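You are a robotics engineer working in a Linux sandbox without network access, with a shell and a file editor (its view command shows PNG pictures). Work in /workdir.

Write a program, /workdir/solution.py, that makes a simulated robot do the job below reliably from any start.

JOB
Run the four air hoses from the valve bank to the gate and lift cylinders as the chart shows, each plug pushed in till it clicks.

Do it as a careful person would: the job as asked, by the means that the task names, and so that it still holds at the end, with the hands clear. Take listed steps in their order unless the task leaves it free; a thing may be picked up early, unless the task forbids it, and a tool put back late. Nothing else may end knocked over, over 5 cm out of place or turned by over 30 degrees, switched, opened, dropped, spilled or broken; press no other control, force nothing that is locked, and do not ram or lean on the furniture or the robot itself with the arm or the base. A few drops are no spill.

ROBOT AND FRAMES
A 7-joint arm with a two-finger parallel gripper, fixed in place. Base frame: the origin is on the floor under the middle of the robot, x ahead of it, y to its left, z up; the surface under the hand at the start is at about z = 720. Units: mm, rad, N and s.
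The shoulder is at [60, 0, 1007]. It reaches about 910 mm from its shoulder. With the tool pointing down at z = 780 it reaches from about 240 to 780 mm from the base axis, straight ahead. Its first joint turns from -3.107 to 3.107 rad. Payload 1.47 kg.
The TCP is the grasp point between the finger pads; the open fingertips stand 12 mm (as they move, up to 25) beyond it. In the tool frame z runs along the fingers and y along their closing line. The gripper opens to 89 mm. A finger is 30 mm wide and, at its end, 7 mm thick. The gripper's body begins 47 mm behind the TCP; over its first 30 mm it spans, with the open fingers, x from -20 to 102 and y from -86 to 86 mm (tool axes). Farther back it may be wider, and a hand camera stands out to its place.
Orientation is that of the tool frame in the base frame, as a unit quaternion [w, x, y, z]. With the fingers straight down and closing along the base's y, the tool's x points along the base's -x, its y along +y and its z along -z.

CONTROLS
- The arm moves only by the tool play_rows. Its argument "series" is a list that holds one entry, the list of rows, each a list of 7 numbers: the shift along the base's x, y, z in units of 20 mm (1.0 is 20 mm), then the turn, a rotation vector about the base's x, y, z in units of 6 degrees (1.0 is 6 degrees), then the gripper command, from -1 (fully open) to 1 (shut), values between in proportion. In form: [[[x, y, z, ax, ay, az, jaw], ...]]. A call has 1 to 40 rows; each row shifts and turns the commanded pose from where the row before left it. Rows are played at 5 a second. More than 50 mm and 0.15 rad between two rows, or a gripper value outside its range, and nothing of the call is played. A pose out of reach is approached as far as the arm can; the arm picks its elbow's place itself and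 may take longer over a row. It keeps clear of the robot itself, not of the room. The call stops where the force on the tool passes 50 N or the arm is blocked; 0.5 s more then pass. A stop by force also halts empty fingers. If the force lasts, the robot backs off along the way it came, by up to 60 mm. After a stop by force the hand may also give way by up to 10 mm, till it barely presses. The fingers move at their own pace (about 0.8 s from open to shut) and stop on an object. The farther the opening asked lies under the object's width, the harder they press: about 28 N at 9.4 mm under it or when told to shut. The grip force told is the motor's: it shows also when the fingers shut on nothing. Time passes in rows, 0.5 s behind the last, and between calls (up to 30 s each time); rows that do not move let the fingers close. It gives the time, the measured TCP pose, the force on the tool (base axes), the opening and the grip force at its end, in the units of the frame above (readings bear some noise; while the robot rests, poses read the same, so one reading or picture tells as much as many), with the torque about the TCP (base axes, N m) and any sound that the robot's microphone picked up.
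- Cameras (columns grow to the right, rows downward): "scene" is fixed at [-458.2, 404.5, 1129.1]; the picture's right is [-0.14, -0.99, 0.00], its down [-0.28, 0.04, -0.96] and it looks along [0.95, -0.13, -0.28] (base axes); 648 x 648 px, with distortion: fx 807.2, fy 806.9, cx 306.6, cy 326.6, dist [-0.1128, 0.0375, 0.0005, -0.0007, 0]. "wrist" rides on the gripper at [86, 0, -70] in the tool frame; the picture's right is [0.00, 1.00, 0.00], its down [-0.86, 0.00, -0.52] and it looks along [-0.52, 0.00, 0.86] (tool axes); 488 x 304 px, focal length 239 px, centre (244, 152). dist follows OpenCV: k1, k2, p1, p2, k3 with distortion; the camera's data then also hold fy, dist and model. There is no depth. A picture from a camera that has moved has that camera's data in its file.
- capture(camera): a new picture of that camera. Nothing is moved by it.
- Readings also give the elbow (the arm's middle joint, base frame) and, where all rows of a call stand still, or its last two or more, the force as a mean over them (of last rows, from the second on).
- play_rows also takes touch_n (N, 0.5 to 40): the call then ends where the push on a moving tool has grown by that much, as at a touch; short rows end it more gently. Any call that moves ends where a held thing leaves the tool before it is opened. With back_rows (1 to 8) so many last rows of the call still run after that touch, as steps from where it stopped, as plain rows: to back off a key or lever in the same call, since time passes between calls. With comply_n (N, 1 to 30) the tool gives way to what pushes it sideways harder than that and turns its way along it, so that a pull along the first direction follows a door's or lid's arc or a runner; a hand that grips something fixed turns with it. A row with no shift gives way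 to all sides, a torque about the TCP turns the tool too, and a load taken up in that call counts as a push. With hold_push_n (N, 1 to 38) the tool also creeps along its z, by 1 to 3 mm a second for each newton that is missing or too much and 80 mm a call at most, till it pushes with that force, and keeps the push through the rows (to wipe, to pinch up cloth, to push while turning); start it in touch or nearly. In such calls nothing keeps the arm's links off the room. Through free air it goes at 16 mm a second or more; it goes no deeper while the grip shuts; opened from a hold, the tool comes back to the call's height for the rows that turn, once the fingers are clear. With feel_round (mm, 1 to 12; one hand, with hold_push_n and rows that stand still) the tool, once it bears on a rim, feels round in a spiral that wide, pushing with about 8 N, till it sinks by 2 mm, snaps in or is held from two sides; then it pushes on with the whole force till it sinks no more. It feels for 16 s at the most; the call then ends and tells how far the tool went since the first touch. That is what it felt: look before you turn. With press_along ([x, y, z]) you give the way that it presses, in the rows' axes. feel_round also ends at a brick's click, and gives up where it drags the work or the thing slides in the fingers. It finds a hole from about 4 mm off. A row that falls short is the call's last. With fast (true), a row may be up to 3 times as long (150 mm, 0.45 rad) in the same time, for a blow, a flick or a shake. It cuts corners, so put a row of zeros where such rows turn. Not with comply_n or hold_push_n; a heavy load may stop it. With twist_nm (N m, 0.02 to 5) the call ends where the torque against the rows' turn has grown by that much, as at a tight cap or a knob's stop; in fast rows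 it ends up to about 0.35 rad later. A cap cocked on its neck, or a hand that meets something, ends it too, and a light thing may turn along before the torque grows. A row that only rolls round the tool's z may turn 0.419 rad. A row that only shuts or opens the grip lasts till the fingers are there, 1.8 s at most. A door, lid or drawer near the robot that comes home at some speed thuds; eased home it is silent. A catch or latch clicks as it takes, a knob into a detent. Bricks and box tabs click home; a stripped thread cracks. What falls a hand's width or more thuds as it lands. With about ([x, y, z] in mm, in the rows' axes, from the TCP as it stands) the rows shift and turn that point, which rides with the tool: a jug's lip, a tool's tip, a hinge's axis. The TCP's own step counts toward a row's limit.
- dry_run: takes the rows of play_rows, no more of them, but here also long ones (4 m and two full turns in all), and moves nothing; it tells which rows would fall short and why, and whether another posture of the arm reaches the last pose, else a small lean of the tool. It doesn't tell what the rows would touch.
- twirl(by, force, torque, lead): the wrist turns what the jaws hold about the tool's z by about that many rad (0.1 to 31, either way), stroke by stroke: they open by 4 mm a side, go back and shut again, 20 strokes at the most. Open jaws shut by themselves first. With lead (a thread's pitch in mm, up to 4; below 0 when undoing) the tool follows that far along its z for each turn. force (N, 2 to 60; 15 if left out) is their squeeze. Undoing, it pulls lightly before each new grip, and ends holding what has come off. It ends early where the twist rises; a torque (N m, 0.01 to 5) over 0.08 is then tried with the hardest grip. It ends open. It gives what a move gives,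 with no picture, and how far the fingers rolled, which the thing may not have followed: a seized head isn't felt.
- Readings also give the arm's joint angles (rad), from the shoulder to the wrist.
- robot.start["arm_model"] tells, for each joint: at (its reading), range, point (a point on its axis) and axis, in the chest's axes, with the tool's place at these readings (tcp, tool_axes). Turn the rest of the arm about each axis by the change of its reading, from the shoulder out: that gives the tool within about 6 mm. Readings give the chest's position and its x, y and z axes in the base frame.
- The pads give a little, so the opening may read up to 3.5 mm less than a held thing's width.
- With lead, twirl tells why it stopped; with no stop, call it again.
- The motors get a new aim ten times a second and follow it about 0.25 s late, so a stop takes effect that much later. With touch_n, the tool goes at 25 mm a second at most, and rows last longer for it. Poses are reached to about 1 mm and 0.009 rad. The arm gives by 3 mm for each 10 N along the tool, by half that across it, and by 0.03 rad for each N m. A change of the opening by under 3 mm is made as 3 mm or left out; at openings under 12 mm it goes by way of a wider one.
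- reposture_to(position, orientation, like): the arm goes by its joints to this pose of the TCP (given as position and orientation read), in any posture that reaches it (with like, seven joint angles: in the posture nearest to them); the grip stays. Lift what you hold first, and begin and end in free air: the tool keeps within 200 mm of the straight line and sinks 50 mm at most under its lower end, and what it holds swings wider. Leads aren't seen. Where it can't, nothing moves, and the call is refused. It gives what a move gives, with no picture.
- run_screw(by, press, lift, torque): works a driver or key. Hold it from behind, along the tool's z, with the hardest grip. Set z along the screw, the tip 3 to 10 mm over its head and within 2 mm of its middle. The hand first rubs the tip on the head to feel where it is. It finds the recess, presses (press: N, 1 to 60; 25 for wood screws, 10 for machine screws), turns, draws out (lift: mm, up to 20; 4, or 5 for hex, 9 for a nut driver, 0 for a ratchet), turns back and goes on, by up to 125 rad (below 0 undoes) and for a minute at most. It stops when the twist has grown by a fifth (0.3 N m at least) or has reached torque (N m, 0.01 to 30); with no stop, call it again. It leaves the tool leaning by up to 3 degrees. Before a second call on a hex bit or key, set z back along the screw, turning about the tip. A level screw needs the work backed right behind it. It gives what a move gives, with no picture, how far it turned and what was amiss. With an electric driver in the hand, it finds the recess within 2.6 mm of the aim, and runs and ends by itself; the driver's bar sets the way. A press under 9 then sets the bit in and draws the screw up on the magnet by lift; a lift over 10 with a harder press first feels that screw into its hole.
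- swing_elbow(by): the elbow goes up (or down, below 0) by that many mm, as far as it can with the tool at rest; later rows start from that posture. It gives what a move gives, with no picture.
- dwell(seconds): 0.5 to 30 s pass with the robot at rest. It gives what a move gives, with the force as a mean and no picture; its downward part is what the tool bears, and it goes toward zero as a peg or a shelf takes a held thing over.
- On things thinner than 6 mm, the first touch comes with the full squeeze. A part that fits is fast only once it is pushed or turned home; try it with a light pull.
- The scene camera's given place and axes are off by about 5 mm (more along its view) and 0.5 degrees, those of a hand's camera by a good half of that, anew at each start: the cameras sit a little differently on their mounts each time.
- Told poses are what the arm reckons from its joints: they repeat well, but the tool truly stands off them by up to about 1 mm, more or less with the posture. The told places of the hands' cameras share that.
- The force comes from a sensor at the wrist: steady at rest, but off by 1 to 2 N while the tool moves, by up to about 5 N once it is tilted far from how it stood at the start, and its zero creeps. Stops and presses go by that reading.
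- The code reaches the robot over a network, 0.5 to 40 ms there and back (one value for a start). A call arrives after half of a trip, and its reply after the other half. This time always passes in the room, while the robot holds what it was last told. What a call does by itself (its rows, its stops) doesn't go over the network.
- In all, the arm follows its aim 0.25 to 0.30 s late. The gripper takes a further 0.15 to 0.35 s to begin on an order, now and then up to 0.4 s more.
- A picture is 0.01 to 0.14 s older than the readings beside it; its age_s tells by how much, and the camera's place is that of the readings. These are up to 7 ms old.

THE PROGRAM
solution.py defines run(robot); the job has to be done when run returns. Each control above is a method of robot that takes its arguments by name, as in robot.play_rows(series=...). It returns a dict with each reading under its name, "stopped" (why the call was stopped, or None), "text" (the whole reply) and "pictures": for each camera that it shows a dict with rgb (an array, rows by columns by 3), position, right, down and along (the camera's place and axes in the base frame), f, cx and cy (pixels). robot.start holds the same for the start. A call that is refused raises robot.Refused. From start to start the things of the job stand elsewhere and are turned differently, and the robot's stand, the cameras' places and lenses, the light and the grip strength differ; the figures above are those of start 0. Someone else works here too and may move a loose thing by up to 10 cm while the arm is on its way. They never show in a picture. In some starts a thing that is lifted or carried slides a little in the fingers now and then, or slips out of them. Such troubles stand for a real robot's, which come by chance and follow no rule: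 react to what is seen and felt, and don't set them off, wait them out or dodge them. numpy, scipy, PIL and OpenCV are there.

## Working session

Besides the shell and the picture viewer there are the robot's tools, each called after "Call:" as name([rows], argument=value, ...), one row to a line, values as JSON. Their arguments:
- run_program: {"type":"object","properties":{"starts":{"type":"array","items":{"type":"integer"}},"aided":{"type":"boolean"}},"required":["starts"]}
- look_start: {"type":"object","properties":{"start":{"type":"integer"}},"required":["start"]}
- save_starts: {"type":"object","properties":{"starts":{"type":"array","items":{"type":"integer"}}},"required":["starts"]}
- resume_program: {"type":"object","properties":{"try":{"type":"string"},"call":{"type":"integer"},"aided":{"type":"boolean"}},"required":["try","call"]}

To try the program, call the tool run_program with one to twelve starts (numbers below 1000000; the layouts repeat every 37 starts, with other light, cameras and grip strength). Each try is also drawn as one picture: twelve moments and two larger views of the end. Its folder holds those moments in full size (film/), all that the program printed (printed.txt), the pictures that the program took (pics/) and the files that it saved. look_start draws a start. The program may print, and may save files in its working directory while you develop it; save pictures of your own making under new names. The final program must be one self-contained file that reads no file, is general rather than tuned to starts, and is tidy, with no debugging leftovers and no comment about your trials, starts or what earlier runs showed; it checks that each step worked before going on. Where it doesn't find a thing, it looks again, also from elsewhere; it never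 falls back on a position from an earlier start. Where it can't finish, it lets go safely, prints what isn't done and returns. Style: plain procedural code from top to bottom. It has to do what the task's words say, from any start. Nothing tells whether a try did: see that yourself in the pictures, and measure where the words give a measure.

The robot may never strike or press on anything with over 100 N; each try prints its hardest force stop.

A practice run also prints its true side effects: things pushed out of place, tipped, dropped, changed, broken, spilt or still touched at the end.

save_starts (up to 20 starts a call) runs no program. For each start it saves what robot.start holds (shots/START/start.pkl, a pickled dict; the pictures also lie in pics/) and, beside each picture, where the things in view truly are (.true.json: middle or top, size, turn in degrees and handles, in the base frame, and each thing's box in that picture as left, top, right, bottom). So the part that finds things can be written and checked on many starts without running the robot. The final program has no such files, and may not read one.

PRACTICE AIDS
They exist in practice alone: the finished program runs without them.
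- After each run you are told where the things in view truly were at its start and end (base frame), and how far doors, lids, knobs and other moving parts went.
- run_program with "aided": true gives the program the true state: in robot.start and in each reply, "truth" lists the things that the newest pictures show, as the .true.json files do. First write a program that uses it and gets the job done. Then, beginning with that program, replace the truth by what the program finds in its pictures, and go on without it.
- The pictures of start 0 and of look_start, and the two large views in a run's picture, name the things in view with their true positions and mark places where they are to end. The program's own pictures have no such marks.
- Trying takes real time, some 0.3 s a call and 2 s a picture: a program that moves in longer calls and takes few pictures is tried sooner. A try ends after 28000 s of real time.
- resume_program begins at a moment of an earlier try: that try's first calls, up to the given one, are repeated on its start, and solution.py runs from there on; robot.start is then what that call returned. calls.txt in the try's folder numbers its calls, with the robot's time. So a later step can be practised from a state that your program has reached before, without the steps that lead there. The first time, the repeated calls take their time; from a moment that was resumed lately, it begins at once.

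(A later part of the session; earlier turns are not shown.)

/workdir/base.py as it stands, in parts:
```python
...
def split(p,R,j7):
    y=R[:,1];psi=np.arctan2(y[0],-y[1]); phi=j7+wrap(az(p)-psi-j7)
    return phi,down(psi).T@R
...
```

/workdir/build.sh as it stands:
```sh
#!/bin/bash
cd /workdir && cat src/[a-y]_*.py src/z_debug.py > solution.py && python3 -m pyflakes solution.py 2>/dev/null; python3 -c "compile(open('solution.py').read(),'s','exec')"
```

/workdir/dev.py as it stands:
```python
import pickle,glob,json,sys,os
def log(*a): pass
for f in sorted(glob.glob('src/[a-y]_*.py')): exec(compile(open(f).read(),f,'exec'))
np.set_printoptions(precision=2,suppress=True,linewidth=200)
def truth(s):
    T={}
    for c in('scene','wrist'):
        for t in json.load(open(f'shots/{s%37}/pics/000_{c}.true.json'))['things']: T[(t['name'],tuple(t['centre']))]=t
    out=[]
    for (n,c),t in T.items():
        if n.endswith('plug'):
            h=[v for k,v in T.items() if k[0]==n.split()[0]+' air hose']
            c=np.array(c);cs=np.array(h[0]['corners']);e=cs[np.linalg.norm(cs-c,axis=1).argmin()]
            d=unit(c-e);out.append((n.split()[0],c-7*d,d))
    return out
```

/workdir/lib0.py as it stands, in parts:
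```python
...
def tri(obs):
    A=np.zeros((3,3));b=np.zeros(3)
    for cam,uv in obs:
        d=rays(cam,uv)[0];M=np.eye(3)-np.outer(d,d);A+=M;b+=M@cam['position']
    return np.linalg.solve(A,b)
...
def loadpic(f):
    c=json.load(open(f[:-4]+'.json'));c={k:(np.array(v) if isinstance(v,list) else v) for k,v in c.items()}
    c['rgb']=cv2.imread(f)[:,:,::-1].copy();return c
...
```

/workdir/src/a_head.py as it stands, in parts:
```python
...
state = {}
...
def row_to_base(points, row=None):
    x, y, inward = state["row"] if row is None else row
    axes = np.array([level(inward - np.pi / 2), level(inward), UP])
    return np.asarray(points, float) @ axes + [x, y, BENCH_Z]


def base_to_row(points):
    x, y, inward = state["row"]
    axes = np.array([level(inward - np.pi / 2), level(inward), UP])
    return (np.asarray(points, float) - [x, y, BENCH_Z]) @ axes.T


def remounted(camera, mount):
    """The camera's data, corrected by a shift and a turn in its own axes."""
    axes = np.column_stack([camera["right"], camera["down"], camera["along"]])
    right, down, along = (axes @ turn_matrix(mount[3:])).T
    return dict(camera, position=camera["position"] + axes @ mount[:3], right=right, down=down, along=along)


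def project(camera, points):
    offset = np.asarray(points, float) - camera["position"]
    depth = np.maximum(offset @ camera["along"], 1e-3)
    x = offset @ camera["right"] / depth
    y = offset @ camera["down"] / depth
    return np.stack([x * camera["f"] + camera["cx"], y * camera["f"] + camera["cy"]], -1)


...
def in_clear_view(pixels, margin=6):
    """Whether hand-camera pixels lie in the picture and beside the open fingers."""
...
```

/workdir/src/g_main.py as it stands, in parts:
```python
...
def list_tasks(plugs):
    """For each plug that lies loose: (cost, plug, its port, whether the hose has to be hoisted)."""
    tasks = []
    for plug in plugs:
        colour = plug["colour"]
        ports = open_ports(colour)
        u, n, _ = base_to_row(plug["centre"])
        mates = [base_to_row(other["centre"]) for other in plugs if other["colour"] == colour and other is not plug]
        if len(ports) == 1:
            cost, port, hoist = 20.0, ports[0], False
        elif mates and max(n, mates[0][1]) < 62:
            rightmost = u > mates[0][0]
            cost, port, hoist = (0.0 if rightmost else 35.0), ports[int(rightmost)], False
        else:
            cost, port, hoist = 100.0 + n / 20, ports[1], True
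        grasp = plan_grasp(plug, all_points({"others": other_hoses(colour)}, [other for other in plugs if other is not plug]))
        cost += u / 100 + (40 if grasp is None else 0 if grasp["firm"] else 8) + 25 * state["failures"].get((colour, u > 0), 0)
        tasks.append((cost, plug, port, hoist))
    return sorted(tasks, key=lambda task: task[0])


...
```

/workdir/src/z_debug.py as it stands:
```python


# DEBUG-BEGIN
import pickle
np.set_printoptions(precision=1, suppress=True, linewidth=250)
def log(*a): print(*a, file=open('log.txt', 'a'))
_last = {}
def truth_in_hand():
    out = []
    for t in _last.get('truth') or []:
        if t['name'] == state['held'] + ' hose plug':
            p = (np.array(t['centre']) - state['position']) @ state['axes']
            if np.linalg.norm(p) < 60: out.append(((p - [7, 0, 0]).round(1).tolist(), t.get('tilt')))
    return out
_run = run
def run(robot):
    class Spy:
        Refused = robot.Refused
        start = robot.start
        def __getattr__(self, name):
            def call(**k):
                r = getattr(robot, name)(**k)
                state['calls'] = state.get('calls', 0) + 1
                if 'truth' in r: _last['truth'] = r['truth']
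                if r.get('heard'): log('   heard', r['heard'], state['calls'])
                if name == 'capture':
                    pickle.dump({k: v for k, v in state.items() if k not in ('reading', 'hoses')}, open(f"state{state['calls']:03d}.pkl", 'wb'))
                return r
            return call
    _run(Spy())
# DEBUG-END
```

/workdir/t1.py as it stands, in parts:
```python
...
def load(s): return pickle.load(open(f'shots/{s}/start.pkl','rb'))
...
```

Call:
run_program(starts=[2,5,7,13], aided=true)

```text
start 2: the program crashed; ended at 62 s after 36 calls; force stops 0; side effects: air blue hose b is still touched; picture: runs/013_start2/film.png
truly, at the start (base frame, mm): red air hose middle [634.0, 260.0, 724.0]; red hose plug middle [445.0, 435.0, 728.0], turned 62.0 degrees; red hose plug middle [819.0, 83.0, 728.0], turned 93.0 degrees; blue air hose middle [388.0, 192.0, 724.0]; blue hose plug middle [197.0, 365.0, 728.0], turned 70.0 degrees; blue hose plug middle [579.0, 18.0, 728.0], turned -144.0 degrees; yellow air hose middle [610.0, 360.0, 725.0]; yellow hose plug middle [440.0, 542.0, 728.0], turned -120.0 degrees; yellow hose plug middle [691.0, 125.0, 728.0], turned -9.0 degrees; green air hose middle [509.0, 38.0, 724.0]; green hose plug middle [327.0, 221.0, 728.0], turned 141.0 degrees; green hose plug middle [690.0, -145.0, 728.0], turned -157.0 degrees; hose chart middle [775.0, 405.0, 853.0], turned -48.0 degrees
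truly, at the end (base frame, mm): red air hose middle [634.0, 260.0, 724.0]; red hose plug middle [445.0, 435.0, 728.0], turned 62.0 degrees; red hose plug middle [819.0, 83.0, 728.0], turned 93.0 degrees; blue air hose middle [516.0, 24.0, 733.0]; blue hose plug middle [364.0, 222.0, 728.0], turned 25.0 degrees; blue hose plug middle [713.0, -37.0, 761.0], turned 151.0 degrees; yellow air hose middle [610.0, 360.0, 725.0]; yellow hose plug middle [440.0, 542.0, 728.0], turned -120.0 degrees; yellow hose plug middle [691.0, 125.0, 728.0], turned -9.0 degrees; green air hose middle [509.0, 38.0, 724.0]; green hose plug middle [327.0, 221.0, 728.0], turned -157.0 degrees; green hose plug middle [690.0, -145.0, 728.0], turned 87.0 degrees; hose chart middle [775.0, 405.0, 853.0], turned -48.0 degrees
Traceback (most recent call last):
  File "solution.py", line 1074, in run
    _run(Spy())
    ~~~~^^^^^^^
  File "solution.py", line 1036, in run
    connect(robot, plug, port, hoist)
    ~~~~~~~^^^^^^^^^^^^^^^^^^^^^^^^^^
  File "solution.py", line 1018, in connect
    push_home(robot, port)
    ~~~~~~~~~^^^^^^^^^^^^^
  File "solution.py", line 898, in push_home
    log("touch", port, round(plug_depth(port), 1), np.array(reply["wrist_force"]) @ axes, reply["heard"])  # DEBUG
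                                                                                          ~~~~~^^^^^^^^^
KeyError: 'heard'

start 5: the program crashed; ended at 74 s after 44 calls; force stops 0; side effects: air blue hose b is still touched; picture: runs/013_start5/film.png
truly, at the start (base frame, mm): red air hose middle [480.0, 369.0, 724.0]; red hose plug middle [295.0, 548.0, 728.0], turned -171.0 degrees; red hose plug middle [665.0, 190.0, 728.0], turned -159.0 degrees; blue air hose middle [288.0, 199.0, 724.0]; blue hose plug middle [106.0, 382.0, 728.0], turned 72.0 degrees; blue hose plug middle [471.0, 17.0, 728.0], turned -146.0 degrees; yellow air hose middle [580.0, 385.0, 724.0]; yellow hose plug middle [381.0, 549.0, 728.0], turned -147.0 degrees; yellow hose plug middle [779.0, 220.0, 728.0], turned 158.0 degrees; green air hose middle [521.0, 70.0, 724.0]; green hose plug middle [342.0, 256.0, 728.0], turned 138.0 degrees; green hose plug middle [700.0, -116.0, 728.0], turned -156.0 degrees
truly, at the end (base frame, mm): red air hose middle [480.0, 369.0, 724.0]; red hose plug middle [295.0, 548.0, 728.0], turned -171.0 degrees; blue air hose middle [456.0, 10.0, 733.0]; blue hose plug middle [269.0, 169.0, 728.0], turned 39.0 degrees; blue hose plug middle [677.0, -2.0, 762.0], turned -47.0 degrees; yellow air hose middle [580.0, 385.0, 724.0]; yellow hose plug middle [381.0, 549.0, 728.0], turned -147.0 degrees; yellow hose plug middle [779.0, 220.0, 728.0], turned 158.0 degrees; green air hose middle [521.0, 70.0, 724.0]; green hose plug middle [342.0, 256.0, 728.0], turned 138.0 degrees; green hose plug middle [700.0, -116.0, 728.0], turned -156.0 degrees
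Traceback (most recent call last):
  File "solution.py", line 1074, in run
    _run(Spy())
    ~~~~^^^^^^^
  File "solution.py", line 1036, in run
    connect(robot, plug, port, hoist)
    ~~~~~~~^^^^^^^^^^^^^^^^^^^^^^^^^^
  File "solution.py", line 1018, in connect
    push_home(robot, port)
    ~~~~~~~~~^^^^^^^^^^^^^
  File "solution.py", line 898, in push_home
    log("touch", port, round(plug_depth(port), 1), np.array(reply["wrist_force"]) @ axes, reply["heard"])  # DEBUG
                                                                                          ~~~~~^^^^^^^^^
KeyError: 'heard'

start 7: the program crashed; ended at 67 s after 41 calls; force stops 0; side effects: air green hose b is still touched; picture: runs/013_start7/film.png
truly, at the start (base frame, mm): red air hose middle [556.0, 300.0, 724.0]; red hose plug middle [382.0, 490.0, 728.0], turned -174.0 degrees; red hose plug middle [731.0, 110.0, 728.0], turned -163.0 degrees; blue air hose middle [463.0, 146.0, 724.0]; blue hose plug middle [284.0, 332.0, 728.0], turned 71.0 degrees; blue hose plug middle [641.0, -41.0, 728.0], turned -147.0 degrees; yellow air hose middle [688.0, 258.0, 724.0]; yellow hose plug middle [486.0, 419.0, 728.0], turned -146.0 degrees; yellow hose plug middle [889.0, 97.0, 728.0], turned 159.0 degrees; green air hose middle [384.0, 137.0, 724.0]; green hose plug middle [189.0, 306.0, 728.0], turned 143.0 degrees; green hose plug middle [579.0, -32.0, 728.0], turned -150.0 degrees
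truly, at the end (base frame, mm): red air hose middle [556.0, 300.0, 724.0]; red hose plug middle [382.0, 490.0, 728.0], turned -174.0 degrees; red hose plug middle [731.0, 110.0, 728.0], turned -163.0 degrees; blue air hose middle [463.0, 146.0, 724.0]; blue hose plug middle [284.0, 332.0, 728.0], turned 71.0 degrees; blue hose plug middle [641.0, -41.0, 728.0], turned -147.0 degrees; yellow air hose middle [688.0, 258.0, 724.0]; yellow hose plug middle [486.0, 419.0, 728.0], turned -146.0 degrees; yellow hose plug middle [889.0, 97.0, 728.0], turned 159.0 degrees; green air hose middle [434.0, 55.0, 733.0]; green hose plug middle [258.0, 228.0, 728.0], turned 35.0 degrees; green hose plug middle [648.0, 26.0, 762.0], turned -107.0 degrees; hose chart middle [746.0, 410.0, 853.0], turned -50.0 degrees
Traceback (most recent call last):
  File "solution.py", line 1074, in run
    _run(Spy())
    ~~~~^^^^^^^
  File "solution.py", line 1036, in run
    connect(robot, plug, port, hoist)
    ~~~~~~~^^^^^^^^^^^^^^^^^^^^^^^^^^
  File "solution.py", line 1018, in connect
    push_home(robot, port)
    ~~~~~~~~~^^^^^^^^^^^^^
  File "solution.py", line 898, in push_home
    log("touch", port, round(plug_depth(port), 1), np.array(reply["wrist_force"]) @ axes, reply["heard"])  # DEBUG
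                                                                                          ~~~~~^^^^^^^^^
KeyError: 'heard'

start 13: the program crashed; ended at 64 s after 39 calls; force stops 0; side effects: air green hose b is still touched; picture: runs/013_start13/film.png
truly, at the start (base frame, mm): red air hose middle [273.0, 603.0, 724.0]; red hose plug middle [15.0, 604.0, 728.0], turned -127.0 degrees; red hose plug middle [531.0, 603.0, 728.0], turned -115.0 degrees; blue air hose middle [254.0, 328.0, 724.0]; blue hose plug middle [-4.0, 332.0, 728.0], turned 116.0 degrees; blue hose plug middle [512.0, 324.0, 728.0], turned -102.0 degrees; yellow air hose middle [316.0, 665.0, 724.0]; yellow hose plug middle [58.0, 659.0, 728.0], turned -106.0 degrees; yellow hose plug middle [574.0, 671.0, 728.0], turned -161.0 degrees; green air hose middle [170.0, 423.0, 724.0]; green hose plug middle [-87.0, 415.0, 728.0], turned -174.0 degrees; green hose plug middle [428.0, 431.0, 728.0], turned -108.0 degrees
truly, at the end (base frame, mm): red air hose middle [273.0, 603.0, 724.0]; red hose plug middle [15.0, 604.0, 728.0], turned -127.0 degrees; red hose plug middle [531.0, 603.0, 728.0], turned -115.0 degrees; blue air hose middle [254.0, 328.0, 724.0]; blue hose plug middle [-4.0, 332.0, 728.0], turned 133.0 degrees; blue hose plug middle [512.0, 324.0, 728.0], turned -104.0 degrees; yellow air hose middle [316.0, 665.0, 724.0]; yellow hose plug middle [58.0, 659.0, 728.0], turned -106.0 degrees; yellow hose plug middle [574.0, 671.0, 728.0], turned -161.0 degrees; green air hose middle [271.0, 365.0, 736.0]; green hose plug middle [36.0, 415.0, 728.0], turned 66.0 degrees; green hose plug middle [440.0, 477.0, 762.0], turned 6.0 degrees; hose chart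 middle [284.0, 848.0, 853.0], turned 5.0 degrees
Traceback (most recent call last):
  File "solution.py", line 1074, in run
    _run(Spy())
    ~~~~^^^^^^^
  File "solution.py", line 1036, in run
    connect(robot, plug, port, hoist)
    ~~~~~~~^^^^^^^^^^^^^^^^^^^^^^^^^^
  File "solution.py", line 1018, in connect
    push_home(robot, port)
    ~~~~~~~~~^^^^^^^^^^^^^
  File "solution.py", line 898, in push_home
    log("touch", port, round(plug_depth(port), 1), np.array(reply["wrist_force"]) @ axes, reply["heard"])  # DEBUG
                                                                                          ~~~~~^^^^^^^^^
KeyError: 'heard'
```

```bash
cd /workdir; cut -c1-260 runs/013_start2/log.txt
```

```text
fit 25 25 [0, 1, 2, 3, 4, 5, 6, 7, 8, 9, 10, 11] [522.9 184.9   0.8   0.8   0.1   1.   -0.3  -3.3   2.9  -1.9] [-0.1  0.1  0. ] 0.33499758454816725
tasks [(2, 'blue', [151.0, -78.0], 'lift B', False), (3, 'green', [344.0, -115.0], 'lift A', False), (31, 'blue', [-353.0, -103.0], 'valve 2', False), (41, 'green', [-161.0, -112.0], 'valve 4', False), (106, 'yellow', [155.0, 81.0], 'valve 3', True)]
=== task blue lift B False 38.6 20
close blue [148.5 -77.5   6.9] [ 3.8 -3.6] 0.95
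grasp [ 0.  0. -0.] True
hover [ 0.5 -0.4  0. ] -0.3 0.89
grip 0.9 [ 1.3 -0.4 17.2] 15.6 [0.3, -0.2, 0.0]
in hand [-1.9 -0.6 20.1] -2.9 0.85 [([2.1, -0.2, 17.2], 90)]
in hand [-6.5  0.3 25.9] -2.7 0.91 [([2.0, -0.1, 16.9], 92)]
```

```bash
cd /workdir && sed -i 's/reply\["heard"\]/reply.get("heard")/g' src/f_carry.py && ./build.sh; for s in 5 7 13; do tail -n +4 runs/013_start$s/log.txt | cut -c1-200; done
```

```text
close blue [ 122.2 -154.5    5.3] [ 1.2 -3.9] 0.96
grasp [ 0.  0. -0.] True
hover [ 0.2 -0.1  0. ] -0.3 0.91
grip 1.4 [ 1.5 -1.1 17.8] 16.1 [0.1, 0.3, 0.0]
in hand [-0.2  0.2 19.8] 0.7 0.87 [([0.4, -0.0, 17.8], 90)]
in hand [ 0.6  0.9 18. ] 3.0 0.89 [([0.0, 0.2, 17.5], 90)]
close green [ 185.6 -113.7    6.9] [ 1.9 10.3] 0.78
grasp [-0. -0.  0.] True
hover [-0.2  0.1  0. ] -0.2 0.63
grip 1.1 [ 2.2  0.6 18.5] 16.0 [0.2, 0.1, -0.1]
in hand [-8.1  1.  28.1] -4.7 0.75 [([3.1, -0.6, 18.5], 90)]
in hand [-19.6   1.2  40.7] -1.9 0.7 [([3.2, -0.0, 19.0], 90)]
close green [180.2 -69.    6.7] [ 2.3 -2.2] 0.88
grasp [-0.  0.  0.] True
hover [ 0.1 -0.   0. ] -0.3 0.77
grip 1.4 [ 3.6  0.3 17.6] 15.6 [-0.2, 0.3, 0.1]
in hand [-0.3  1.2 22.4] -0.2 0.76 [([5.0, 0.1, 17.6], 90)]
in hand [-3.1  0.2 24.3] -1.9 0.91 [([4.4, 0.1, 17.8], 90)]
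```

Call:
run_program(starts=[2,5,7,13], aided=true)

```text
start 2: the program ran to its end; ended at 568 s after 380 calls; force stops 0; side effects: air red hose b on the floor; picture: runs/014_start2/film.png
truly, at the start (base frame, mm): red air hose middle [634.0, 260.0, 724.0]; red hose plug middle [445.0, 435.0, 728.0], turned 62.0 degrees; red hose plug middle [819.0, 83.0, 728.0], turned 93.0 degrees; blue air hose middle [388.0, 192.0, 724.0]; blue hose plug middle [197.0, 365.0, 728.0], turned 70.0 degrees; blue hose plug middle [579.0, 18.0, 728.0], turned -144.0 degrees; yellow air hose middle [610.0, 360.0, 725.0]; yellow hose plug middle [440.0, 542.0, 728.0], turned -120.0 degrees; yellow hose plug middle [691.0, 125.0, 728.0], turned -9.0 degrees; green air hose middle [509.0, 38.0, 724.0]; green hose plug middle [327.0, 221.0, 728.0], turned 141.0 degrees; green hose plug middle [690.0, -145.0, 728.0], turned -157.0 degrees; hose chart middle [775.0, 405.0, 853.0], turned -48.0 degrees
truly, at the end (base frame, mm): blue air hose middle [529.0, 6.0, 740.0]; blue hose plug middle [499.0, 192.0, 762.0], turned -47.0 degrees; blue hose plug middle [720.0, -29.0, 762.0], turned -49.0 degrees; yellow air hose middle [346.0, 191.0, 746.0]; yellow hose plug middle [532.0, 160.0, 762.0], turned -47.0 degrees; yellow hose plug middle [310.0, 381.0, 762.0], turned -45.0 degrees; green air hose middle [515.0, -9.0, 740.0]; green hose plug middle [564.0, 127.0, 762.0], turned -50.0 degrees; green hose plug middle [657.0, 34.0, 762.0], turned 134.0 degrees
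done ['gate A', 'lift A', 'lift B', 'valve 2', 'valve 3', 'valve 4']

start 5: the program ran to its end; ended at 492 s after 326 calls; force stops 0; side effects: none; picture: runs/014_start5/film.png
truly, at the start (base frame, mm): red air hose middle [480.0, 369.0, 724.0]; red hose plug middle [295.0, 548.0, 728.0], turned -171.0 degrees; red hose plug middle [665.0, 190.0, 728.0], turned -159.0 degrees; blue air hose middle [288.0, 199.0, 724.0]; blue hose plug middle [106.0, 382.0, 728.0], turned 72.0 degrees; blue hose plug middle [471.0, 17.0, 728.0], turned -146.0 degrees; yellow air hose middle [580.0, 385.0, 724.0]; yellow hose plug middle [381.0, 549.0, 728.0], turned -147.0 degrees; yellow hose plug middle [779.0, 220.0, 728.0], turned 158.0 degrees; green air hose middle [521.0, 70.0, 724.0]; green hose plug middle [342.0, 256.0, 728.0], turned 138.0 degrees; green hose plug middle [700.0, -116.0, 728.0], turned -156.0 degrees
truly, at the end (base frame, mm): red air hose middle [209.0, 264.0, 732.0]; red hose plug middle [431.0, 260.0, 762.0], turned -37.0 degrees; red hose plug middle [14.0, 414.0, 728.0], turned -140.0 degrees; blue air hose middle [483.0, -41.0, 682.0]; blue hose plug middle [685.0, 6.0, 762.0], turned -46.0 degrees; yellow air hose middle [345.0, 75.0, 651.0]; yellow hose plug middle [496.0, 195.0, 762.0], turned -45.0 degrees; yellow hose plug middle [288.0, 35.0, 426.0], turned -157.0 degrees; green air hose middle [471.0, 35.0, 741.0]; green hose plug middle [529.0, 163.0, 762.0], turned -50.0 degrees; green hose plug middle [621.0, 70.0, 762.0], turned -35.0 degrees
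done ['lift A', 'lift B', 'valve 1', 'valve 3', 'valve 4']

start 7: the program ran to its end; ended at 662 s after 435 calls; force stops 0; side effects: none; picture: runs/014_start7/film.png
truly, at the start (base frame, mm): red air hose middle [556.0, 300.0, 724.0]; red hose plug middle [382.0, 490.0, 728.0], turned -174.0 degrees; red hose plug middle [731.0, 110.0, 728.0], turned -163.0 degrees; blue air hose middle [463.0, 146.0, 724.0]; blue hose plug middle [284.0, 332.0, 728.0], turned 71.0 degrees; blue hose plug middle [641.0, -41.0, 728.0], turned -147.0 degrees; yellow air hose middle [688.0, 258.0, 724.0]; yellow hose plug middle [486.0, 419.0, 728.0], turned -146.0 degrees; yellow hose plug middle [889.0, 97.0, 728.0], turned 159.0 degrees; green air hose middle [384.0, 137.0, 724.0]; green hose plug middle [189.0, 306.0, 728.0], turned 143.0 degrees; green hose plug middle [579.0, -32.0, 728.0], turned -150.0 degrees
truly, at the end (base frame, mm): red air hose middle [317.0, 99.0, 650.0]; red hose plug middle [464.0, 222.0, 762.0], turned -83.0 degrees; blue air hose middle [528.0, 7.0, 739.0]; blue hose plug middle [499.0, 192.0, 762.0], turned -40.0 degrees; blue hose plug middle [720.0, -29.0, 762.0], turned -54.0 degrees; yellow air hose middle [688.0, 258.0, 724.0]; yellow hose plug middle [486.0, 419.0, 728.0], turned -146.0 degrees; yellow hose plug middle [889.0, 97.0, 728.0], turned 159.0 degrees; green air hose middle [500.0, -37.0, 730.0]; green hose plug middle [498.0, 101.0, 729.0], turned -69.0 degrees; green hose plug middle [657.0, 34.0, 762.0], turned -59.0 degrees
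done ['lift A', 'lift B', 'valve 1', 'valve 2']

start 13: the program ran to its end; ended at 511 s after 342 calls; force stops 0; side effects: air red hose a on the floor; air red hose b on the floor; picture: runs/014_start13/film.png
truly, at the start (base frame, mm): red air hose middle [273.0, 603.0, 724.0]; red hose plug middle [15.0, 604.0, 728.0], turned -127.0 degrees; red hose plug middle [531.0, 603.0, 728.0], turned -115.0 degrees; blue air hose middle [254.0, 328.0, 724.0]; blue hose plug middle [-4.0, 332.0, 728.0], turned 116.0 degrees; blue hose plug middle [512.0, 324.0, 728.0], turned -102.0 degrees; yellow air hose middle [316.0, 665.0, 724.0]; yellow hose plug middle [58.0, 659.0, 728.0], turned -106.0 degrees; yellow hose plug middle [574.0, 671.0, 728.0], turned -161.0 degrees; green air hose middle [170.0, 423.0, 724.0]; green hose plug middle [-87.0, 415.0, 728.0], turned -174.0 degrees; green hose plug middle [428.0, 431.0, 728.0], turned -108.0 degrees
truly, at the end (base frame, mm): red air hose middle [223.0, 333.0, 6.0]; blue air hose middle [370.0, 378.0, 740.0]; blue hose plug middle [217.0, 489.0, 762.0], turned -3.0 degrees; yellow air hose middle [268.0, 297.0, 652.0]; yellow hose plug middle [263.0, 489.0, 762.0], turned 0.0 degrees; green air hose middle [370.0, 357.0, 740.0]; green hose plug middle [309.0, 489.0, 762.0], turned -3.0 degrees; green hose plug middle [440.0, 489.0, 762.0], turned 8.0 degrees
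done ['lift A', 'lift B', 'valve 2', 'valve 3', 'valve 4']
```

```bash
cd /workdir; cut -c1-230 runs/014_start2/log.txt
```

```text
fit 25 25 [0, 1, 2, 3, 4, 5, 6, 7, 8, 9, 10, 11] [523.  184.8   0.8  -0.1  -0.2  -0.2   0.1  -2.1   2.3  -1.8] [-0.2 -0.1  0. ] 0.2721259281217544
tasks [(2, 'blue', [151.0, -78.0], 'lift B', False), (3, 'green', [345.0, -114.0], 'lift A', False), (31, 'blue', [-352.0, -103.0], 'valve 2', False), (73, 'green', [-160.0, -113.0], 'valve 4', False), (104, 'red', [-228.0, 118.0]
=== task blue lift B False 38.8 20
close blue [149.1 -77.2   6.3] [ 3.9 -4.3] 0.95
grasp [ 0.  0. -0.] True
hover [0.3 0.5 0. ] -0.5 0.89
grip 1.1 [ 3.2 -0.2 17.2] 16.0 [0.1, -0.4, 0.3]
in hand [-2.   0.  21.8] -3.7 0.85 [([3.4, 0.2, 17.2], 90)]
in hand [-1.8  0.5 23.8] -3.2 0.9 [([3.0, -0.3, 16.9], 90)]
touch lift B 10.3 [-1.1  1.5  0. ] None
   heard snap 39
push -0.5 [19.9  1.6 -0.9] [-1.1  1.3  0.1] snap 15.6 stopped in row 10: it sank and bears again, or is held from two sides; the commanded pose is now the measured one
pull 0.1 None stopped in row 5: the force on the tool changed by as much a
tasks [(3, 'green', [344.0, -114.0], 'lift A', False), (19, 'blue', [-130.0, -83.0], 'valve 2', False), (33, 'green', [-161.0, -113.0], 'valve 4', False), (104, 'red', [-226.0, 117.0], 'valve 1', True), (106, 'yellow', [154.0, 81.
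=== task green lift A False 82.8 51
close green [ 343.9 -113.2    7.9] [ 0.1 -1.5] 0.87
grasp [ 0.  0. -0.] True
hover [0.5 0.9 0. ] -0.2 0.81
grip 0.4 [ 1.9  0.4 17.5] 15.6 [0.2, -0.1, 0.9]
in hand [-16.1   0.   34.7] -10.4 0.7 [([2.6, -0.1, 17.5], 90)]
in hand [-9.9  1.1 31.3] -4.8 0.78 [([2.3, -0.3, 17.7], 90)]
touch lift A 11.3 [-1.2  0.6 -0.1] None
   heard snap 73
push 0.3 [19.2  1.4 -1. ] [-0.3  1.3  0.8] snap 15.6 stopped in row 10: it sank and bears again, or is held from two sides; the commanded pose is now the measured one
pull 0.1 None stopped in row 6: the force on the tool changed by as much a
tasks [(18, 'green', [-196.0, -114.0], 'valve 4', False), (19, 'blue', [-131.0, -83.0], 'valve 2', False), (106, 'yellow', [155.0, 81.0], 'valve 3', True)]
=== task green valve 4 False 132.6 86
close green [-194.5 -113.9    5.4] [155.8  -4. ] 0.91
grasp [-0. -0.  0.] True
hover [0.3 0.4 0. ] -0.5 0.76
grip 0.4 [ 2.   0.3 17.8] 15.6 [0.2, -0.4, 0.2]
in hand [-8.2  1.8 29.2] 0.6 0.69 [([1.0, 0.2, 17.8], 90)]
in hand [-18.2   1.5  37.5] -7.5 0.61 [([0.9, -0.4, 18.5], 90)]
touch valve 4 9.7 [-1.8  0.1 -0. ] None
   heard snap 106
push -0.9 [20.5  0.9 -0.9] [-1.5  0.2  0.1] snap 15.6 stopped in row 10: it sank and bears again, or is held from two sides; the commanded pose is now the measured one
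pull 0.0 None stopped in row 4: the force on the tool changed by as much a
tasks [(19, 'blue', [-131.0, -84.0], 'valve 2', False), (114, 'yellow', [154.0, 81.0], 'valve 3', True)]
=== task blue valve 2 False 177.1 117
close blue [-127.2  -83.9    7. ] [161.7  -4.1] 0.95
grasp [-0. -0.  0.] True
hover [0.6 0.8 0. ] 0.4 0.85
grip 0.4 [ 1.7 -0.1 17.5] 15.6 [-0.3, -0.1, 0.4]
in hand [-5.5  1.8 24.4] -3.4 0.89 [([0.9, 0.1, 17.5], 90)]
in hand [-12.    1.5  31.4] -1.5 0.83 [([-0.1, 0.4, 18.4], 94)]
touch valve 2 11.6 [-1.7  0.   0.3] None
   heard snap 138
push -0.8 [21.5  0.5 -1.6] [-1.9  0.1  0.1] snap 15.6 stopped in row 10: it sank and bears again, or is held from two sides; the commanded pose is now the measured one
pull 0.1 None stopped in row 5: the force on the tool changed by as much a
tasks [(104, 'red', [-229.0, 118.0], 'valve 1', True), (106, 'yellow', [155.0, 81.0], 'valve 3', True)]
tasks [(104, 'red', [-227.0, 122.0], 'valve 1', True), (106, 'yellow', [155.0, 81.0], 'valve 3', True), (107, 'yellow', [-307.0, 195.0], 'valve 3', True), (118, 'red', [273.0, 140.0], 'valve 1', True)]
=== task red valve 1 True 229.6 156
close red [-224.3  122.9    5.7] [177.6  -3.5] 0.95
grasp [-0. -0.  0.] True
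hover [0.3 0.  0. ] 0.3 0.88
grip 0.7 [ 1.6 -0.4 17.9] 16.0 [-0.7, -0.2, 0.2]
in hand [-5.1  1.6 24.7] -5.9 0.94 [([0.9, -0.5, 18.0], 90)]
in hand [-11.3   1.1  30.8] -5.5 0.89 [([0.8, 0.4, 17.4], 92)]
touch valve 1 11.8 [-1.3  0.   0.4] None
push 5.5 [11.1  2.5  2.6] [-1.6  0.4  0.4] None 15.6 stopped in row 10: it sank and bears again, or is held from two sides; the commanded pose is now the measured one
touch valve 1 11.9 [-0.8  0.1 -0.1] None
push 5.2 [14.3  1.2 -1.8] [-0.9  0.4  0.5] None 15.6 stopped in row 10: it sank and bears again, or is held from two sides; the commanded pose is now the measured one
touch valve 1 12.2 [-0.7  0.4  0.1] None
push 5.7 [13.7  0.7 -2.1] [-0.8  0.2  0.4] None 15.6 stopped in row 10: it sank and bears again, or is held from two sides; the commanded pose is now the measured one
TROUBLE the red plug did not click into valve 1 305.6 193 None [-67.9 -42.9  61.4] [ 0.6  0.2 -0.1  2.4  0.   0.6 -0.3]
put down [-67.7 -84.2   8. ] 150.0
   heard thud, thud 196
tasks [(113, 'yellow', [43.0, 97.0], 'valve 3', True)]
tasks [(107, 'yellow', [-435.0, 233.0], 'valve 3', True), (113, 'yellow', [44.0, 96.0], 'valve 3', True)]
=== task yellow valve 3 True 336.3 216
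close yellow [-430.9  233.1    9.1] [177.1  -5.2] 0.89
grasp [ 2.7 -2.9  0. ] False
hover [-0.1  0.6  0. ] -0.6 0.9
grip 0.4 [14.3  0.3 17.9] 16.0 [-0.7, -0.8, 2.1]
put down [-437.8  170.2    8. ] 50.0
tasks [(113, 'yellow', [51.0, 95.0], 'valve 3', True)]
tasks [(104, 'yellow', [-441.0, 167.0], 'valve 3', True), (113, 'yellow', [51.0, 95.0], 'valve 3', True)]
=== task yellow valve 3 True 378.7 246
close yellow [-437.5  167.3    7.3] [183.1   0.3] 0.85
grasp [ 0.  0. -0.] True
hover [-1.7  1.3  0. ] -0.1 0.8
grip 0.7 [ 2.3  0.1 17. ] 15.6 [-0.1, 0.2, 0.7]
in hand [-1.3  1.9 22.4] 0.2 0.95 [([3.0, 0.2, 16.0], 94)]
in hand [ 4.9  0.4 19.2] 14.5 0.73 [([3.7, 0.7, 16.3], 94)]
touch valve 3 14.8 [-1.9 -0.1  1.2] None
   heard snap 267
push 1.9 [18.2  1.1  0.1] [-1.5 -0.1  0.6] snap 15.6 stopped in row 10: it sank and bears again, or is held from two sides; the commanded pose is now the measured one
pull 0.1 None stopped in row 5: the force on the tool changed by as much a
tasks [(17, 'yellow', [-327.0, -237.0], 'gate A', False)]
=== task yellow gate A False 437.2 279
close yellow [-325.3 -237.3   11.1] [175.8 -21.9] 0.95
grasp [-15.2 -13.1   0. ] True
hover [ 1.8  0.6 -0.7] -1.2 0.8
grip 1.0 [ 0.8  0.4 19.8] 16.0 [-0.9, -0.8, 0.0]
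in hand [-3.6  1.3 26.8] 1.8 0.84 [([-1.7, -0.1, 22.5], 72)]
in hand [-0.9  0.3 25.2] 11.2 0.71 [([-1.1, 0.5, 23.0], 94)]
touch gate A 11.3 [-0.4  0.4 -0.3] None
   heard snap 298
push -1.3 [22.1  0.7 -2.3] [-1.1 -0.1 -0.6] snap 16.0 stopped in row 10: it sank and bears again, or is held from two sides; the commanded pose is now the measured one
pull 0.0 None stopped in row 5: the force on the tool changed by as much a
tasks []
tasks []
TROUBLE no loose plug was found 488.1 316 None [-300.1   83.   299.1] [ 0.8 -0.1  0.1  2.1 -0.1  0.7  0.3]
tasks []
tasks []
TROUBLE no loose plug was found 505.4 330 None [-299.7   83.   298.8] [ 0.9 -0.1  0.1  2.1 -0.1  0.6  0.3]
tasks []
tasks []
TROUBLE no loose plug was found 524.3 344 None [-300.2   82.7  299.6] [ 0.9 -0.1  0.1  2.1 -0.1  0.7  0.3]
tasks []
tasks []
TROUBLE no loose plug was found 541.6 358 None [-300.1   82.5  299.9] [ 0.8 -0.1  0.1  2.1 -0.1  0.7  0.3]
tasks []
tasks []
TROUBLE no loose plug was found 558.0 372 None [-300.    84.2  298.2] [ 0.9 -0.   0.1  2.1 -0.1  0.6  0.3]
```

View /workdir/runs/014_start2/film.png

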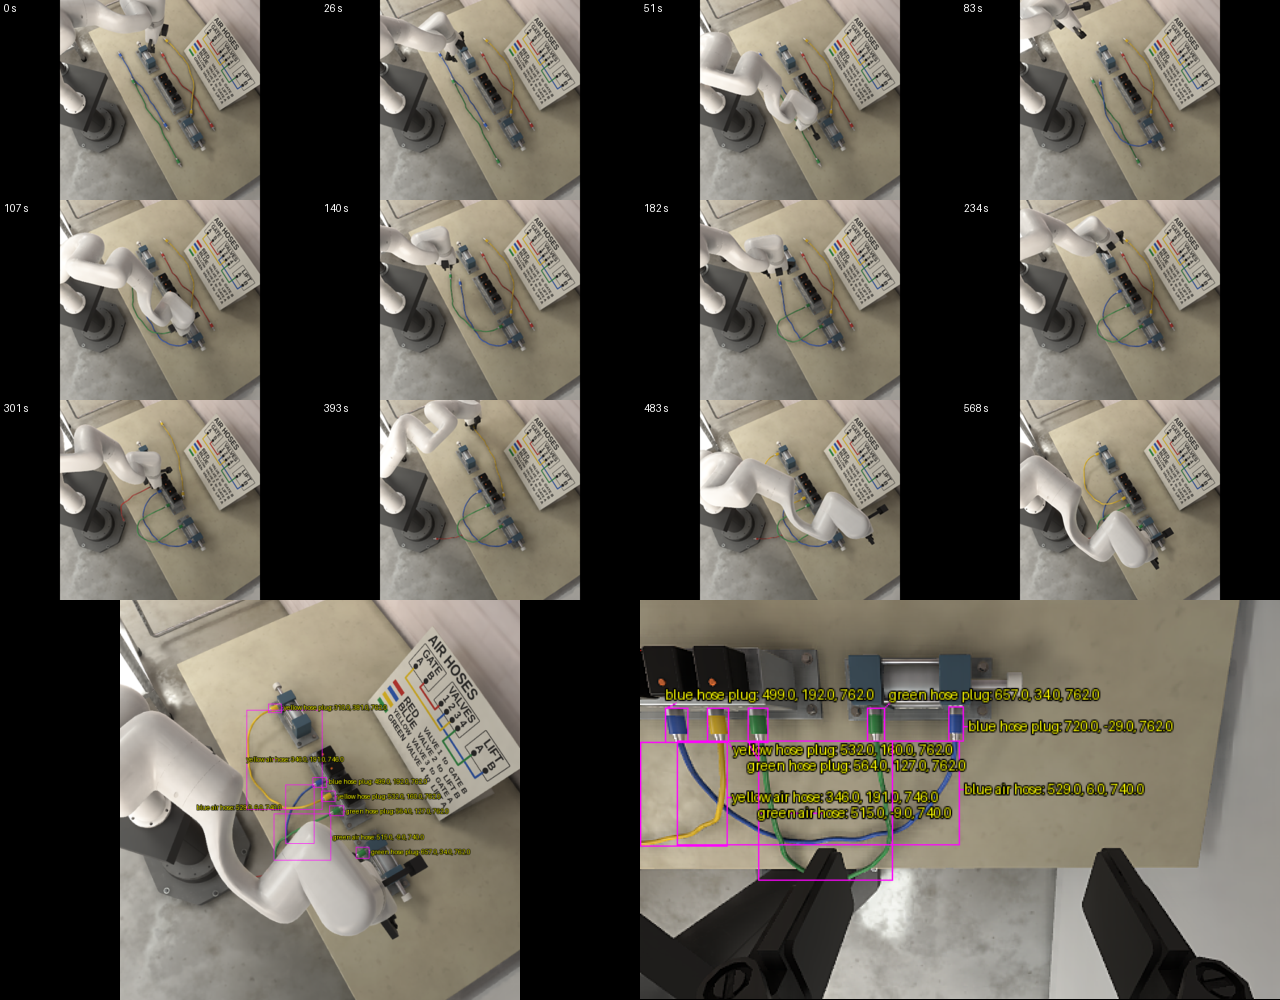

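```bash
cd /workdir && for s in 5 7 13; do echo "#### $s"; grep -v -e '^tasks' -e '^grasp' -e '^pull' -e '^hover' -e 'heard snap' -e '^in hand' -e '^fit' runs/014_start$s/log.txt | sed 's/stopped in row.*//' | cut -c1-170; done; ls runs/014_start2/pics/*.png | xargs -n1 basename | cut -c1-3 | tr '\n' ' '
```

```text
#### 5
=== task blue lift B False 51.2 26
close blue [ 122.8 -154.7    6.9] [ 0.6 -3.2] 0.96
grip 0.2 [ 1.9  0.2 17.5] 16.1 [0.0, 0.1, -0.1]
touch lift B 10.9 [-1.4 -2.4 -0.5] None
push -0.8 [20.3 -0.8 -0.7] [-0.6  0.3  0.3] snap 15.6 
=== task green lift A False 98.2 61
close green [378.1 -87.    5.8] [-0.9 -2.6] 0.87
grip 0.6 [ 2.2 -0.  17.6] 16.1 [-0.1, -0.2, 0.5]
touch lift A 11.1 [-0.3 -0.1 -0. ] None
push -1.5 [20.9 -0.6 -0.4] [-0.8  0.4  0.6] snap 15.6 
=== task green valve 4 False 148.6 95
close green [-167.2  -87.2    6. ] [148.   -2.3] 0.83
grip 0.3 [ 2.2 -0.  17.3] 15.6 [0.0, 0.1, 0.1]
touch valve 4 12.5 [-0.8 -1.  -0.7] None
push 0.5 [19.1 -0.7 -1.1] [-0.3 -0.4  0.6] snap 15.6 
=== task red valve 1 True 205.4 134
close red [-361.1   97.     6.6] [180.3  -3.5] 0.94
grip 0.6 [ 2.3  0.5 17.4] 16.1 [0.2, 0.0, 0.2]
touch valve 1 11.7 [-0.8 -0.2  1.8] None
push 0.6 [18.7 -0.4 -0. ] [-1.4 -0.4  0.9] snap 15.6 
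=== task yellow valve 3 True 275.6 175
close yellow [-299.5  159.9    6.2] [184.2  -4.4] 0.89
grip 0.4 [ 1.7 -0.3 17.3] 16.1 [-0.1, 0.0, 0.1]
touch valve 3 12.2 [-0.8  0.1  2.4] None
push 0.1 [20.4 -0.5 -0.3] [-1.4 -0.4  0.5] snap 15.6 
TROUBLE no loose plug was found 345.8 214 None [299.6  83.2 299.3] [ 0.2  0.6 -0.4  1.2  0.6  1.1 -1. ]
TROUBLE no loose plug was found 365.8 229 None [298.6  83.7 299.1] [ 0.2  0.6 -0.4  1.2  0.6  1.1 -1. ]
TROUBLE no loose plug was found 386.3 244 None [299.4  82.7 301. ] [ 0.2  0.6 -0.3  1.2  0.6  1.1 -1. ]
TROUBLE no loose plug was found 404.0 258 None [299.9  82.9 300.8] [ 0.3  0.6 -0.4  1.2  0.6  1.1 -1. ]
TROUBLE no loose plug was found 423.9 273 None [300.6  82.3 299.3] [ 0.2  0.6 -0.4  1.2  0.6  1.1 -1. ]
TROUBLE no loose plug was found 444.4 288 None [299.9  83.  300.7] [ 0.2  0.6 -0.4  1.2  0.6  1.1 -1. ]
TROUBLE no loose plug was found 464.1 303 None [300.6  82.9 299.2] [ 0.2  0.6 -0.4  1.2  0.6  1.1 -1. ]
TROUBLE no loose plug was found 480.9 317 None [299.4  83.7 300.1] [ 0.3  0.6 -0.4  1.2  0.6  1.1 -1. ]
#### 7
=== task green lift A False 41.2 21
close green [ 185.6 -114.1    7.1] [2.1 9.9] 0.77
grip 0.6 [ 1.6  0.4 17.5] 16.0 [-0.1, -0.1, 0.1]
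touch lift A 10.4 [-1.4  0.1  0.7] None
push -0.2 [19.6  0.8 -0.8] [-2.1  0.1  0.2] snap 15.6 
=== task blue lift B False 89.9 56
close blue [233.9 -75.1   6.6] [-0.6 -2. ] 0.9
grip 0.7 [ 2.4 -0.3 18. ] 16.0 [0.2, 0.1, 0.0]
touch lift B 11.9 [-1.1 -0.6 -0.4] None
push -0.0 [19.6  0.7 -0.9] [-0.6  0.2  0.7] snap 15.6 
=== task green valve 4 False 139.6 90
close green [-202.3 -160.8    6.2] [168.   -2.7] 0.87
grip 0.6 [ 2.6 -0.1 17.5] 15.6 [0.0, -0.2, 0.2]
touch valve 4 8.2 [-1.2  0.4  0.2] None
push 1.5 [17.4  0.6 -0.2] [-18.1  -3.4  -9.3] None 15.6 None
touch valve 4 8.3 [-1.3  0.7  0.6] None
push 1.6 [17.3  0.6 -0.3] [-18.4  -3.   -7.1] None 15.6 None
touch valve 4 8.4 [-1.4  0.3  0.3] None
push 1.7 [17.1  0.9 -0. ] [-17.9  -3.2  -8.1] None 15.6 None
TROUBLE the green plug did not click into valve 4 204.6 129 None [ 69.1 -44.7  59.5] [ 0.5  0.4 -0.3  2.2  0.2  0.6 -0.7]
put down [ 69.  -84.5   8. ] 150.0
=== task blue valve 2 False 229.1 146
close blue [-120.5  -86.4    6.8] [160.  -4.] 0.93
grip 0.6 [ 2.1 -0.2 17.8] 15.6 [1.1, 0.5, 1.7]
touch valve 2 8.2 [-1.4  0.4  0.2] None
push 1.6 [17.3  0.7 -0.1] [-17.1  -0.4  -7.4] None 15.6 None
touch valve 2 8.4 [-1.   0.4  0.3] None
push 1.6 [17.2  0.6 -0. ] [-17.8  -0.6  -7.6] None 15.6 None
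touch valve 2 8.4 [-1.3 -0.  -0.1] None
push 0.3 [18.6  0.7  0. ] [-10.7   0.8  -4.8] None 15.6 None
=== task green valve 4 False 308.0 196
close green [  34.9 -123.     8.5] [111.  -12.5] 0.92
grip 4.3 [ 1.4 -0.2 21.5] 16.0 [-0.5, 0.0, 0.5]
put down [  41.4 -100.7    8. ] 50.0
=== task green valve 4 False 339.2 219
close green [  40.3 -101.9    8.4] [106.8  -9.8] 0.89
grip 0.5 [ 1.6 -0.1 17.7] 15.6 [-0.1, 0.0, -0.1]
touch valve 4 11.2 [-0.1 -0.2  0.6] None
push 5.6 [14.2  0.4 -1.9] [-1.   0.1  0.3] None 15.6 
touch valve 4 10.9 [-0.5 -0.4  0.1] None
push 5.0 [14.8  0.1 -1.4] [-0.6  0.6  0.7] None 15.6 
touch valve 4 10.7 [-0.6 -0.4 -0.5] None
push 4.7 [14.7  0.5 -1.3] [-0.5  0.2  0.9] None 15.6 
TROUBLE the green plug did not click into valve 4 392.2 251 None [ 69.2 -42.5  60.7] [ 0.6  0.4 -0.4  2.1  0.2  0.7 -0.7]
put down [ 69.1 -84.1   8. ] 150.0
=== task green valve 4 False 417.3 268
close green [ 42.7 -89.2   7.6] [103.2  -9.6] 0.9
grip 1.3 [13.5 -0.9 18.7] 15.6 [-0.2, 0.0, -0.4]
put down [ 43.1 -87.    8. ] 50.0
=== task green valve 4 False 450.3 293
close green [ 41.3 -89.6   8.4] [100.8  -8.5] 0.89
grip 0.8 [13.3 -0.1 18.6] 15.6 [-0.3, 0.0, -0.3]
put down [ 41.  -88.2   8. ] 50.0
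=== task green valve 4 False 481.5 317
close green [ 39.3 -90.    8.5] [100.2  -7.2] 0.88
grip 0.7 [14.1 -0.5 18. ] 15.6 [0.0, 0.2, -0.1]
put down [ 39.1 -88.6   8. ] 50.0
=== task green valve 4 False 512.9 340
close green [ 37.1 -91.4   7.3] [ 98.5 -11.7] 0.88
grip 1.3 [12.9  0.1 18. ] 15.6 [-0.1, -0.1, -0.2]
put down [ 43.2 -82.2   8. ] 50.0
=== task green valve 4 False 548.9 366
close green [ 41.7 -83.8   8.6] [97.2 -9.2] 0.87
TROUBLE no grasp 553.2 370 None [ 42.1 -83.3 133.4] [ 0.3  0.1 -0.1  2.3  0.   0.8 -0.8]
=== task red valve 1 True 574.6 386
close red [-308.4  117.     6. ] [176.   -4.4] 0.95
grip 1.1 [ 0.8  0.3 17.6] 16.0 [-0.2, -0.1, 2.3]
touch valve 1 9.6 [-0.7  0.3  0.5] None
push 0.9 [19.   1.  -1.6] [-0.4  0.1  0.9] None 15.6 
=== task red gate B False 638.9 421
TROUBLE the red plug is not where it was seen 646.5 425 None [ -87.  -210.2  133.2] [-0.1 -0.6  0.5  2.9  0.4  0.8  2.5]
#### 13
=== task green lift A False 40.1 22
close green [180.3 -69.1   6.8] [ 2.  -1.9] 0.89
grip 0.8 [ 2.2  0.6 17. ] 15.6 [0.0, 0.1, 0.1]
touch lift A 10.4 [ 0.1 -0.3  0.2] None
push -1.7 [21.   0.2 -0.8] [-0.1  0.3  0.9] snap 15.6 
=== task blue lift B False 83.5 53
close blue [ 263.4 -175.3    6.3] [ 0.1 -4.2] 0.95
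grip 1.1 [ 1.8  0.6 18.3] 16.0 [-0.1, 0.0, -0.1]
touch lift B 8.6 [-1.4 -0.5  0.2] None
push 1.9 [17.   0.2  0.5] [-15.   -7.5  -5.5] None 15.6 None
touch lift B 9.9 [-0.6 -0.5 -0.3] None
push -2.0 [21.9  0.2 -0.5] [-0.7  0.6  0.3] snap 15.6 
=== task green valve 4 False 148.5 97
close green [-208.8  -99.6    6.1] [159.8  -3.9] 0.9
grip 0.8 [ 2.3  0.7 17.6] 15.6 [0.1, 0.1, 0.0]
touch valve 4 9.7 [-1.5 -0.1 -0.1] None
push -1.3 [20.9  0.6 -0.7] [-0.7  0.3  1. ] snap 15.6 
=== task blue valve 2 False 193.7 128
close blue [-104.5 -178.     6.6] [172.6  -3.9] 0.93
grip 0.5 [ 2.4 -0.2 17.8] 15.6 [0.4, 0.2, 0.0]
touch valve 2 10.0 [-1.2  0.1 -0.6] None
push -1.7 [21.4  0.4 -0.9] [-1.   0.7  0.5] snap 15.6 
=== task red valve 1 True 245.3 163
close red [-216.1  104.4    5.8] [178.8  -3.8] 0.93
grip 0.3 [ 1.9 -0.  18.9] 15.6 [0.2, 0.2, -0.1]
TROUBLE the hand fell 590 mm short (out of reach) 271.9 177 None [-372.5   12.   646.2] [ 1.   0.7  2.1  1.  -1.2  1.7  0.1]
put down [-377.8  -86.3    8. ] 150.0
   heard thud 183
=== task yellow valve 3 True 305.5 198
close yellow [-173.   159.6    5.8] [-179.4   -2.7] 0.88
grip 0.4 [ 2.4  0.1 17.8] 16.0 [0.2, 0.1, 0.2]
TROUBLE the hand fell 624 mm short (out of reach) 331.2 212 None [-351.9  -21.6  646.2] [ 0.8  0.6  2.   1.  -1.   1.8  0.3]
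put down [-356.  -81.    8.] 150.0
=== task yellow valve 3 False 359.2 227
close yellow [-99.  -30.4   5.4] [90.7 10.7] 0.81
grip 0.6 [ 2.6  0.4 19. ] 16.0 [-1.6, -0.1, 0.0]
touch valve 3 12.6 [-1.1 -0.5  1.8] None
push 1.1 [18.8  0.   0.1] [-1.6 -0.   0.4] snap 15.6 
TROUBLE no loose plug was found 411.5 264 None [287.6  67.5 299.1] [ 0.9  0.7 -0.2  1.   0.5  1.1 -0.9]
TROUBLE no loose plug was found 429.1 278 None [287.4  67.8 300.9] [ 0.9  0.7 -0.2  1.   0.5  1.1 -0.9]
TROUBLE no loose plug was found 447.4 292 None [286.5  68.8 300.3] [ 0.9  0.7 -0.1  1.   0.5  1.1 -0.9]
TROUBLE no loose plug was found 465.2 306 None [286.5  67.2 300.5] [ 0.9  0.7 -0.2  1.   0.5  1.1 -0.9]
TROUBLE no loose plug was found 483.1 320 None [287.8  67.3 300.1] [ 0.9  0.7 -0.2  1.   0.5  1.1 -0.9]
TROUBLE no loose plug was found 501.5 334 None [287.7  68.  298.6] [ 0.9  0.7 -0.2  1.   0.5  1.1 -0.9]
000 000 003 005 008 010 013 017 020 023 026 028 031 035 039 042 058 060 064 066 069 077 081 083 100 102 106 108 110 116 119 122 137 139 141 143 146 152 156 158 172 176 178 180 182 184 187 189 194 197 202 238 240 243 245 247 251 253 255 259 271 274 277 279 281 283 285 287 291 295 299 313 315 319 321 323 327 330 332 346 349 351 353 356 358 361 364 366 368 370 372 376 379 381 383 385 387 390 393 395 398 400 402 405 408 410 412 414 416 419 423 425 
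```

```bash
cd /workdir && cat > pan.py <<'E'
# pan.py out cols run... : top-down mosaics of each front survey in a run
exec(open('dev.py').read())
from lib0 import loadpic
def load_run(run):
    pics=sorted(glob.glob(f'{run}/pics/*_wrist.png'))[1:]
    sts=sorted(glob.glob(f'{run}/state*.pkl'))
    last=pickle.load(open(sts[-1],'rb'))
    out=[]
    for p,s in zip(pics,sts):
        c=remounted(loadpic(p),last['mount']);c['name']=p[-13:-10];c['st']=pickle.load(open(s,'rb'));out.append(c)
    state.clear();state.update(last)
    return out
def mosaic(cams,res=2.5):
    n,u=np.mgrid[300:-330:-res,-620:620:res]
    P=row_to_base(np.stack([u,n,0*u+4],-1));best=np.full(u.shape,1e9);im=np.zeros(u.shape+(3,),np.uint8)
    for c in cams:
        px=project(c,P);d=np.hypot(*(P-c['position'])[...,:2].transpose(2,0,1))+1e9*~in_clear_view(px,1)
        w=cv2.remap(c['rgb'][:,:,::-1].copy(),px[...,0].astype('f4'),px[...,1].astype('f4'),cv2.INTER_LINEAR)
        m=d<best;im[m]=w[m];best=np.minimum(best,d)
    cv2.putText(im,cams[0]['name'],(4,14),0,.5,(0,0,255),1)
    return im
if __name__=='__main__':
    ims=[]
    for run in sys.argv[3:]:
        run,*lim=run.split(':');cams=load_run(run);groups=[];prev=-9
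        for i,c in enumerate(cams):
            if i>=6 and abs(c['position'][2]-1120)<6:
                if i==prev+1 and not(len(groups[-1])%3==0 and base_to_row(c['position'])[1]<30 and c['st']['failures']!=groups[-1][-1]['st']['failures']) and len(groups[-1])<6: groups[-1].append(c)
                else: groups.append([c])
                prev=i
        if lim: groups=groups[int(lim[0]):int(lim[1])]
        for g in groups:
            im=mosaic(g);cv2.putText(im,run.split('start')[1],(60,14),0,.5,(0,255,255),1);ims.append(im)
    cols=int(sys.argv[2]);ims+=[ims[0]*0]*(-len(ims)%cols)
    cv2.imwrite(sys.argv[1],np.vstack([np.hstack(ims[i:i+cols]) for i in range(0,len(ims),cols)]))
E
python3 pan.py v/a.png 3 runs/014_start5:0:6 runs/014_start13:0:9
```

```text
(no output)
```

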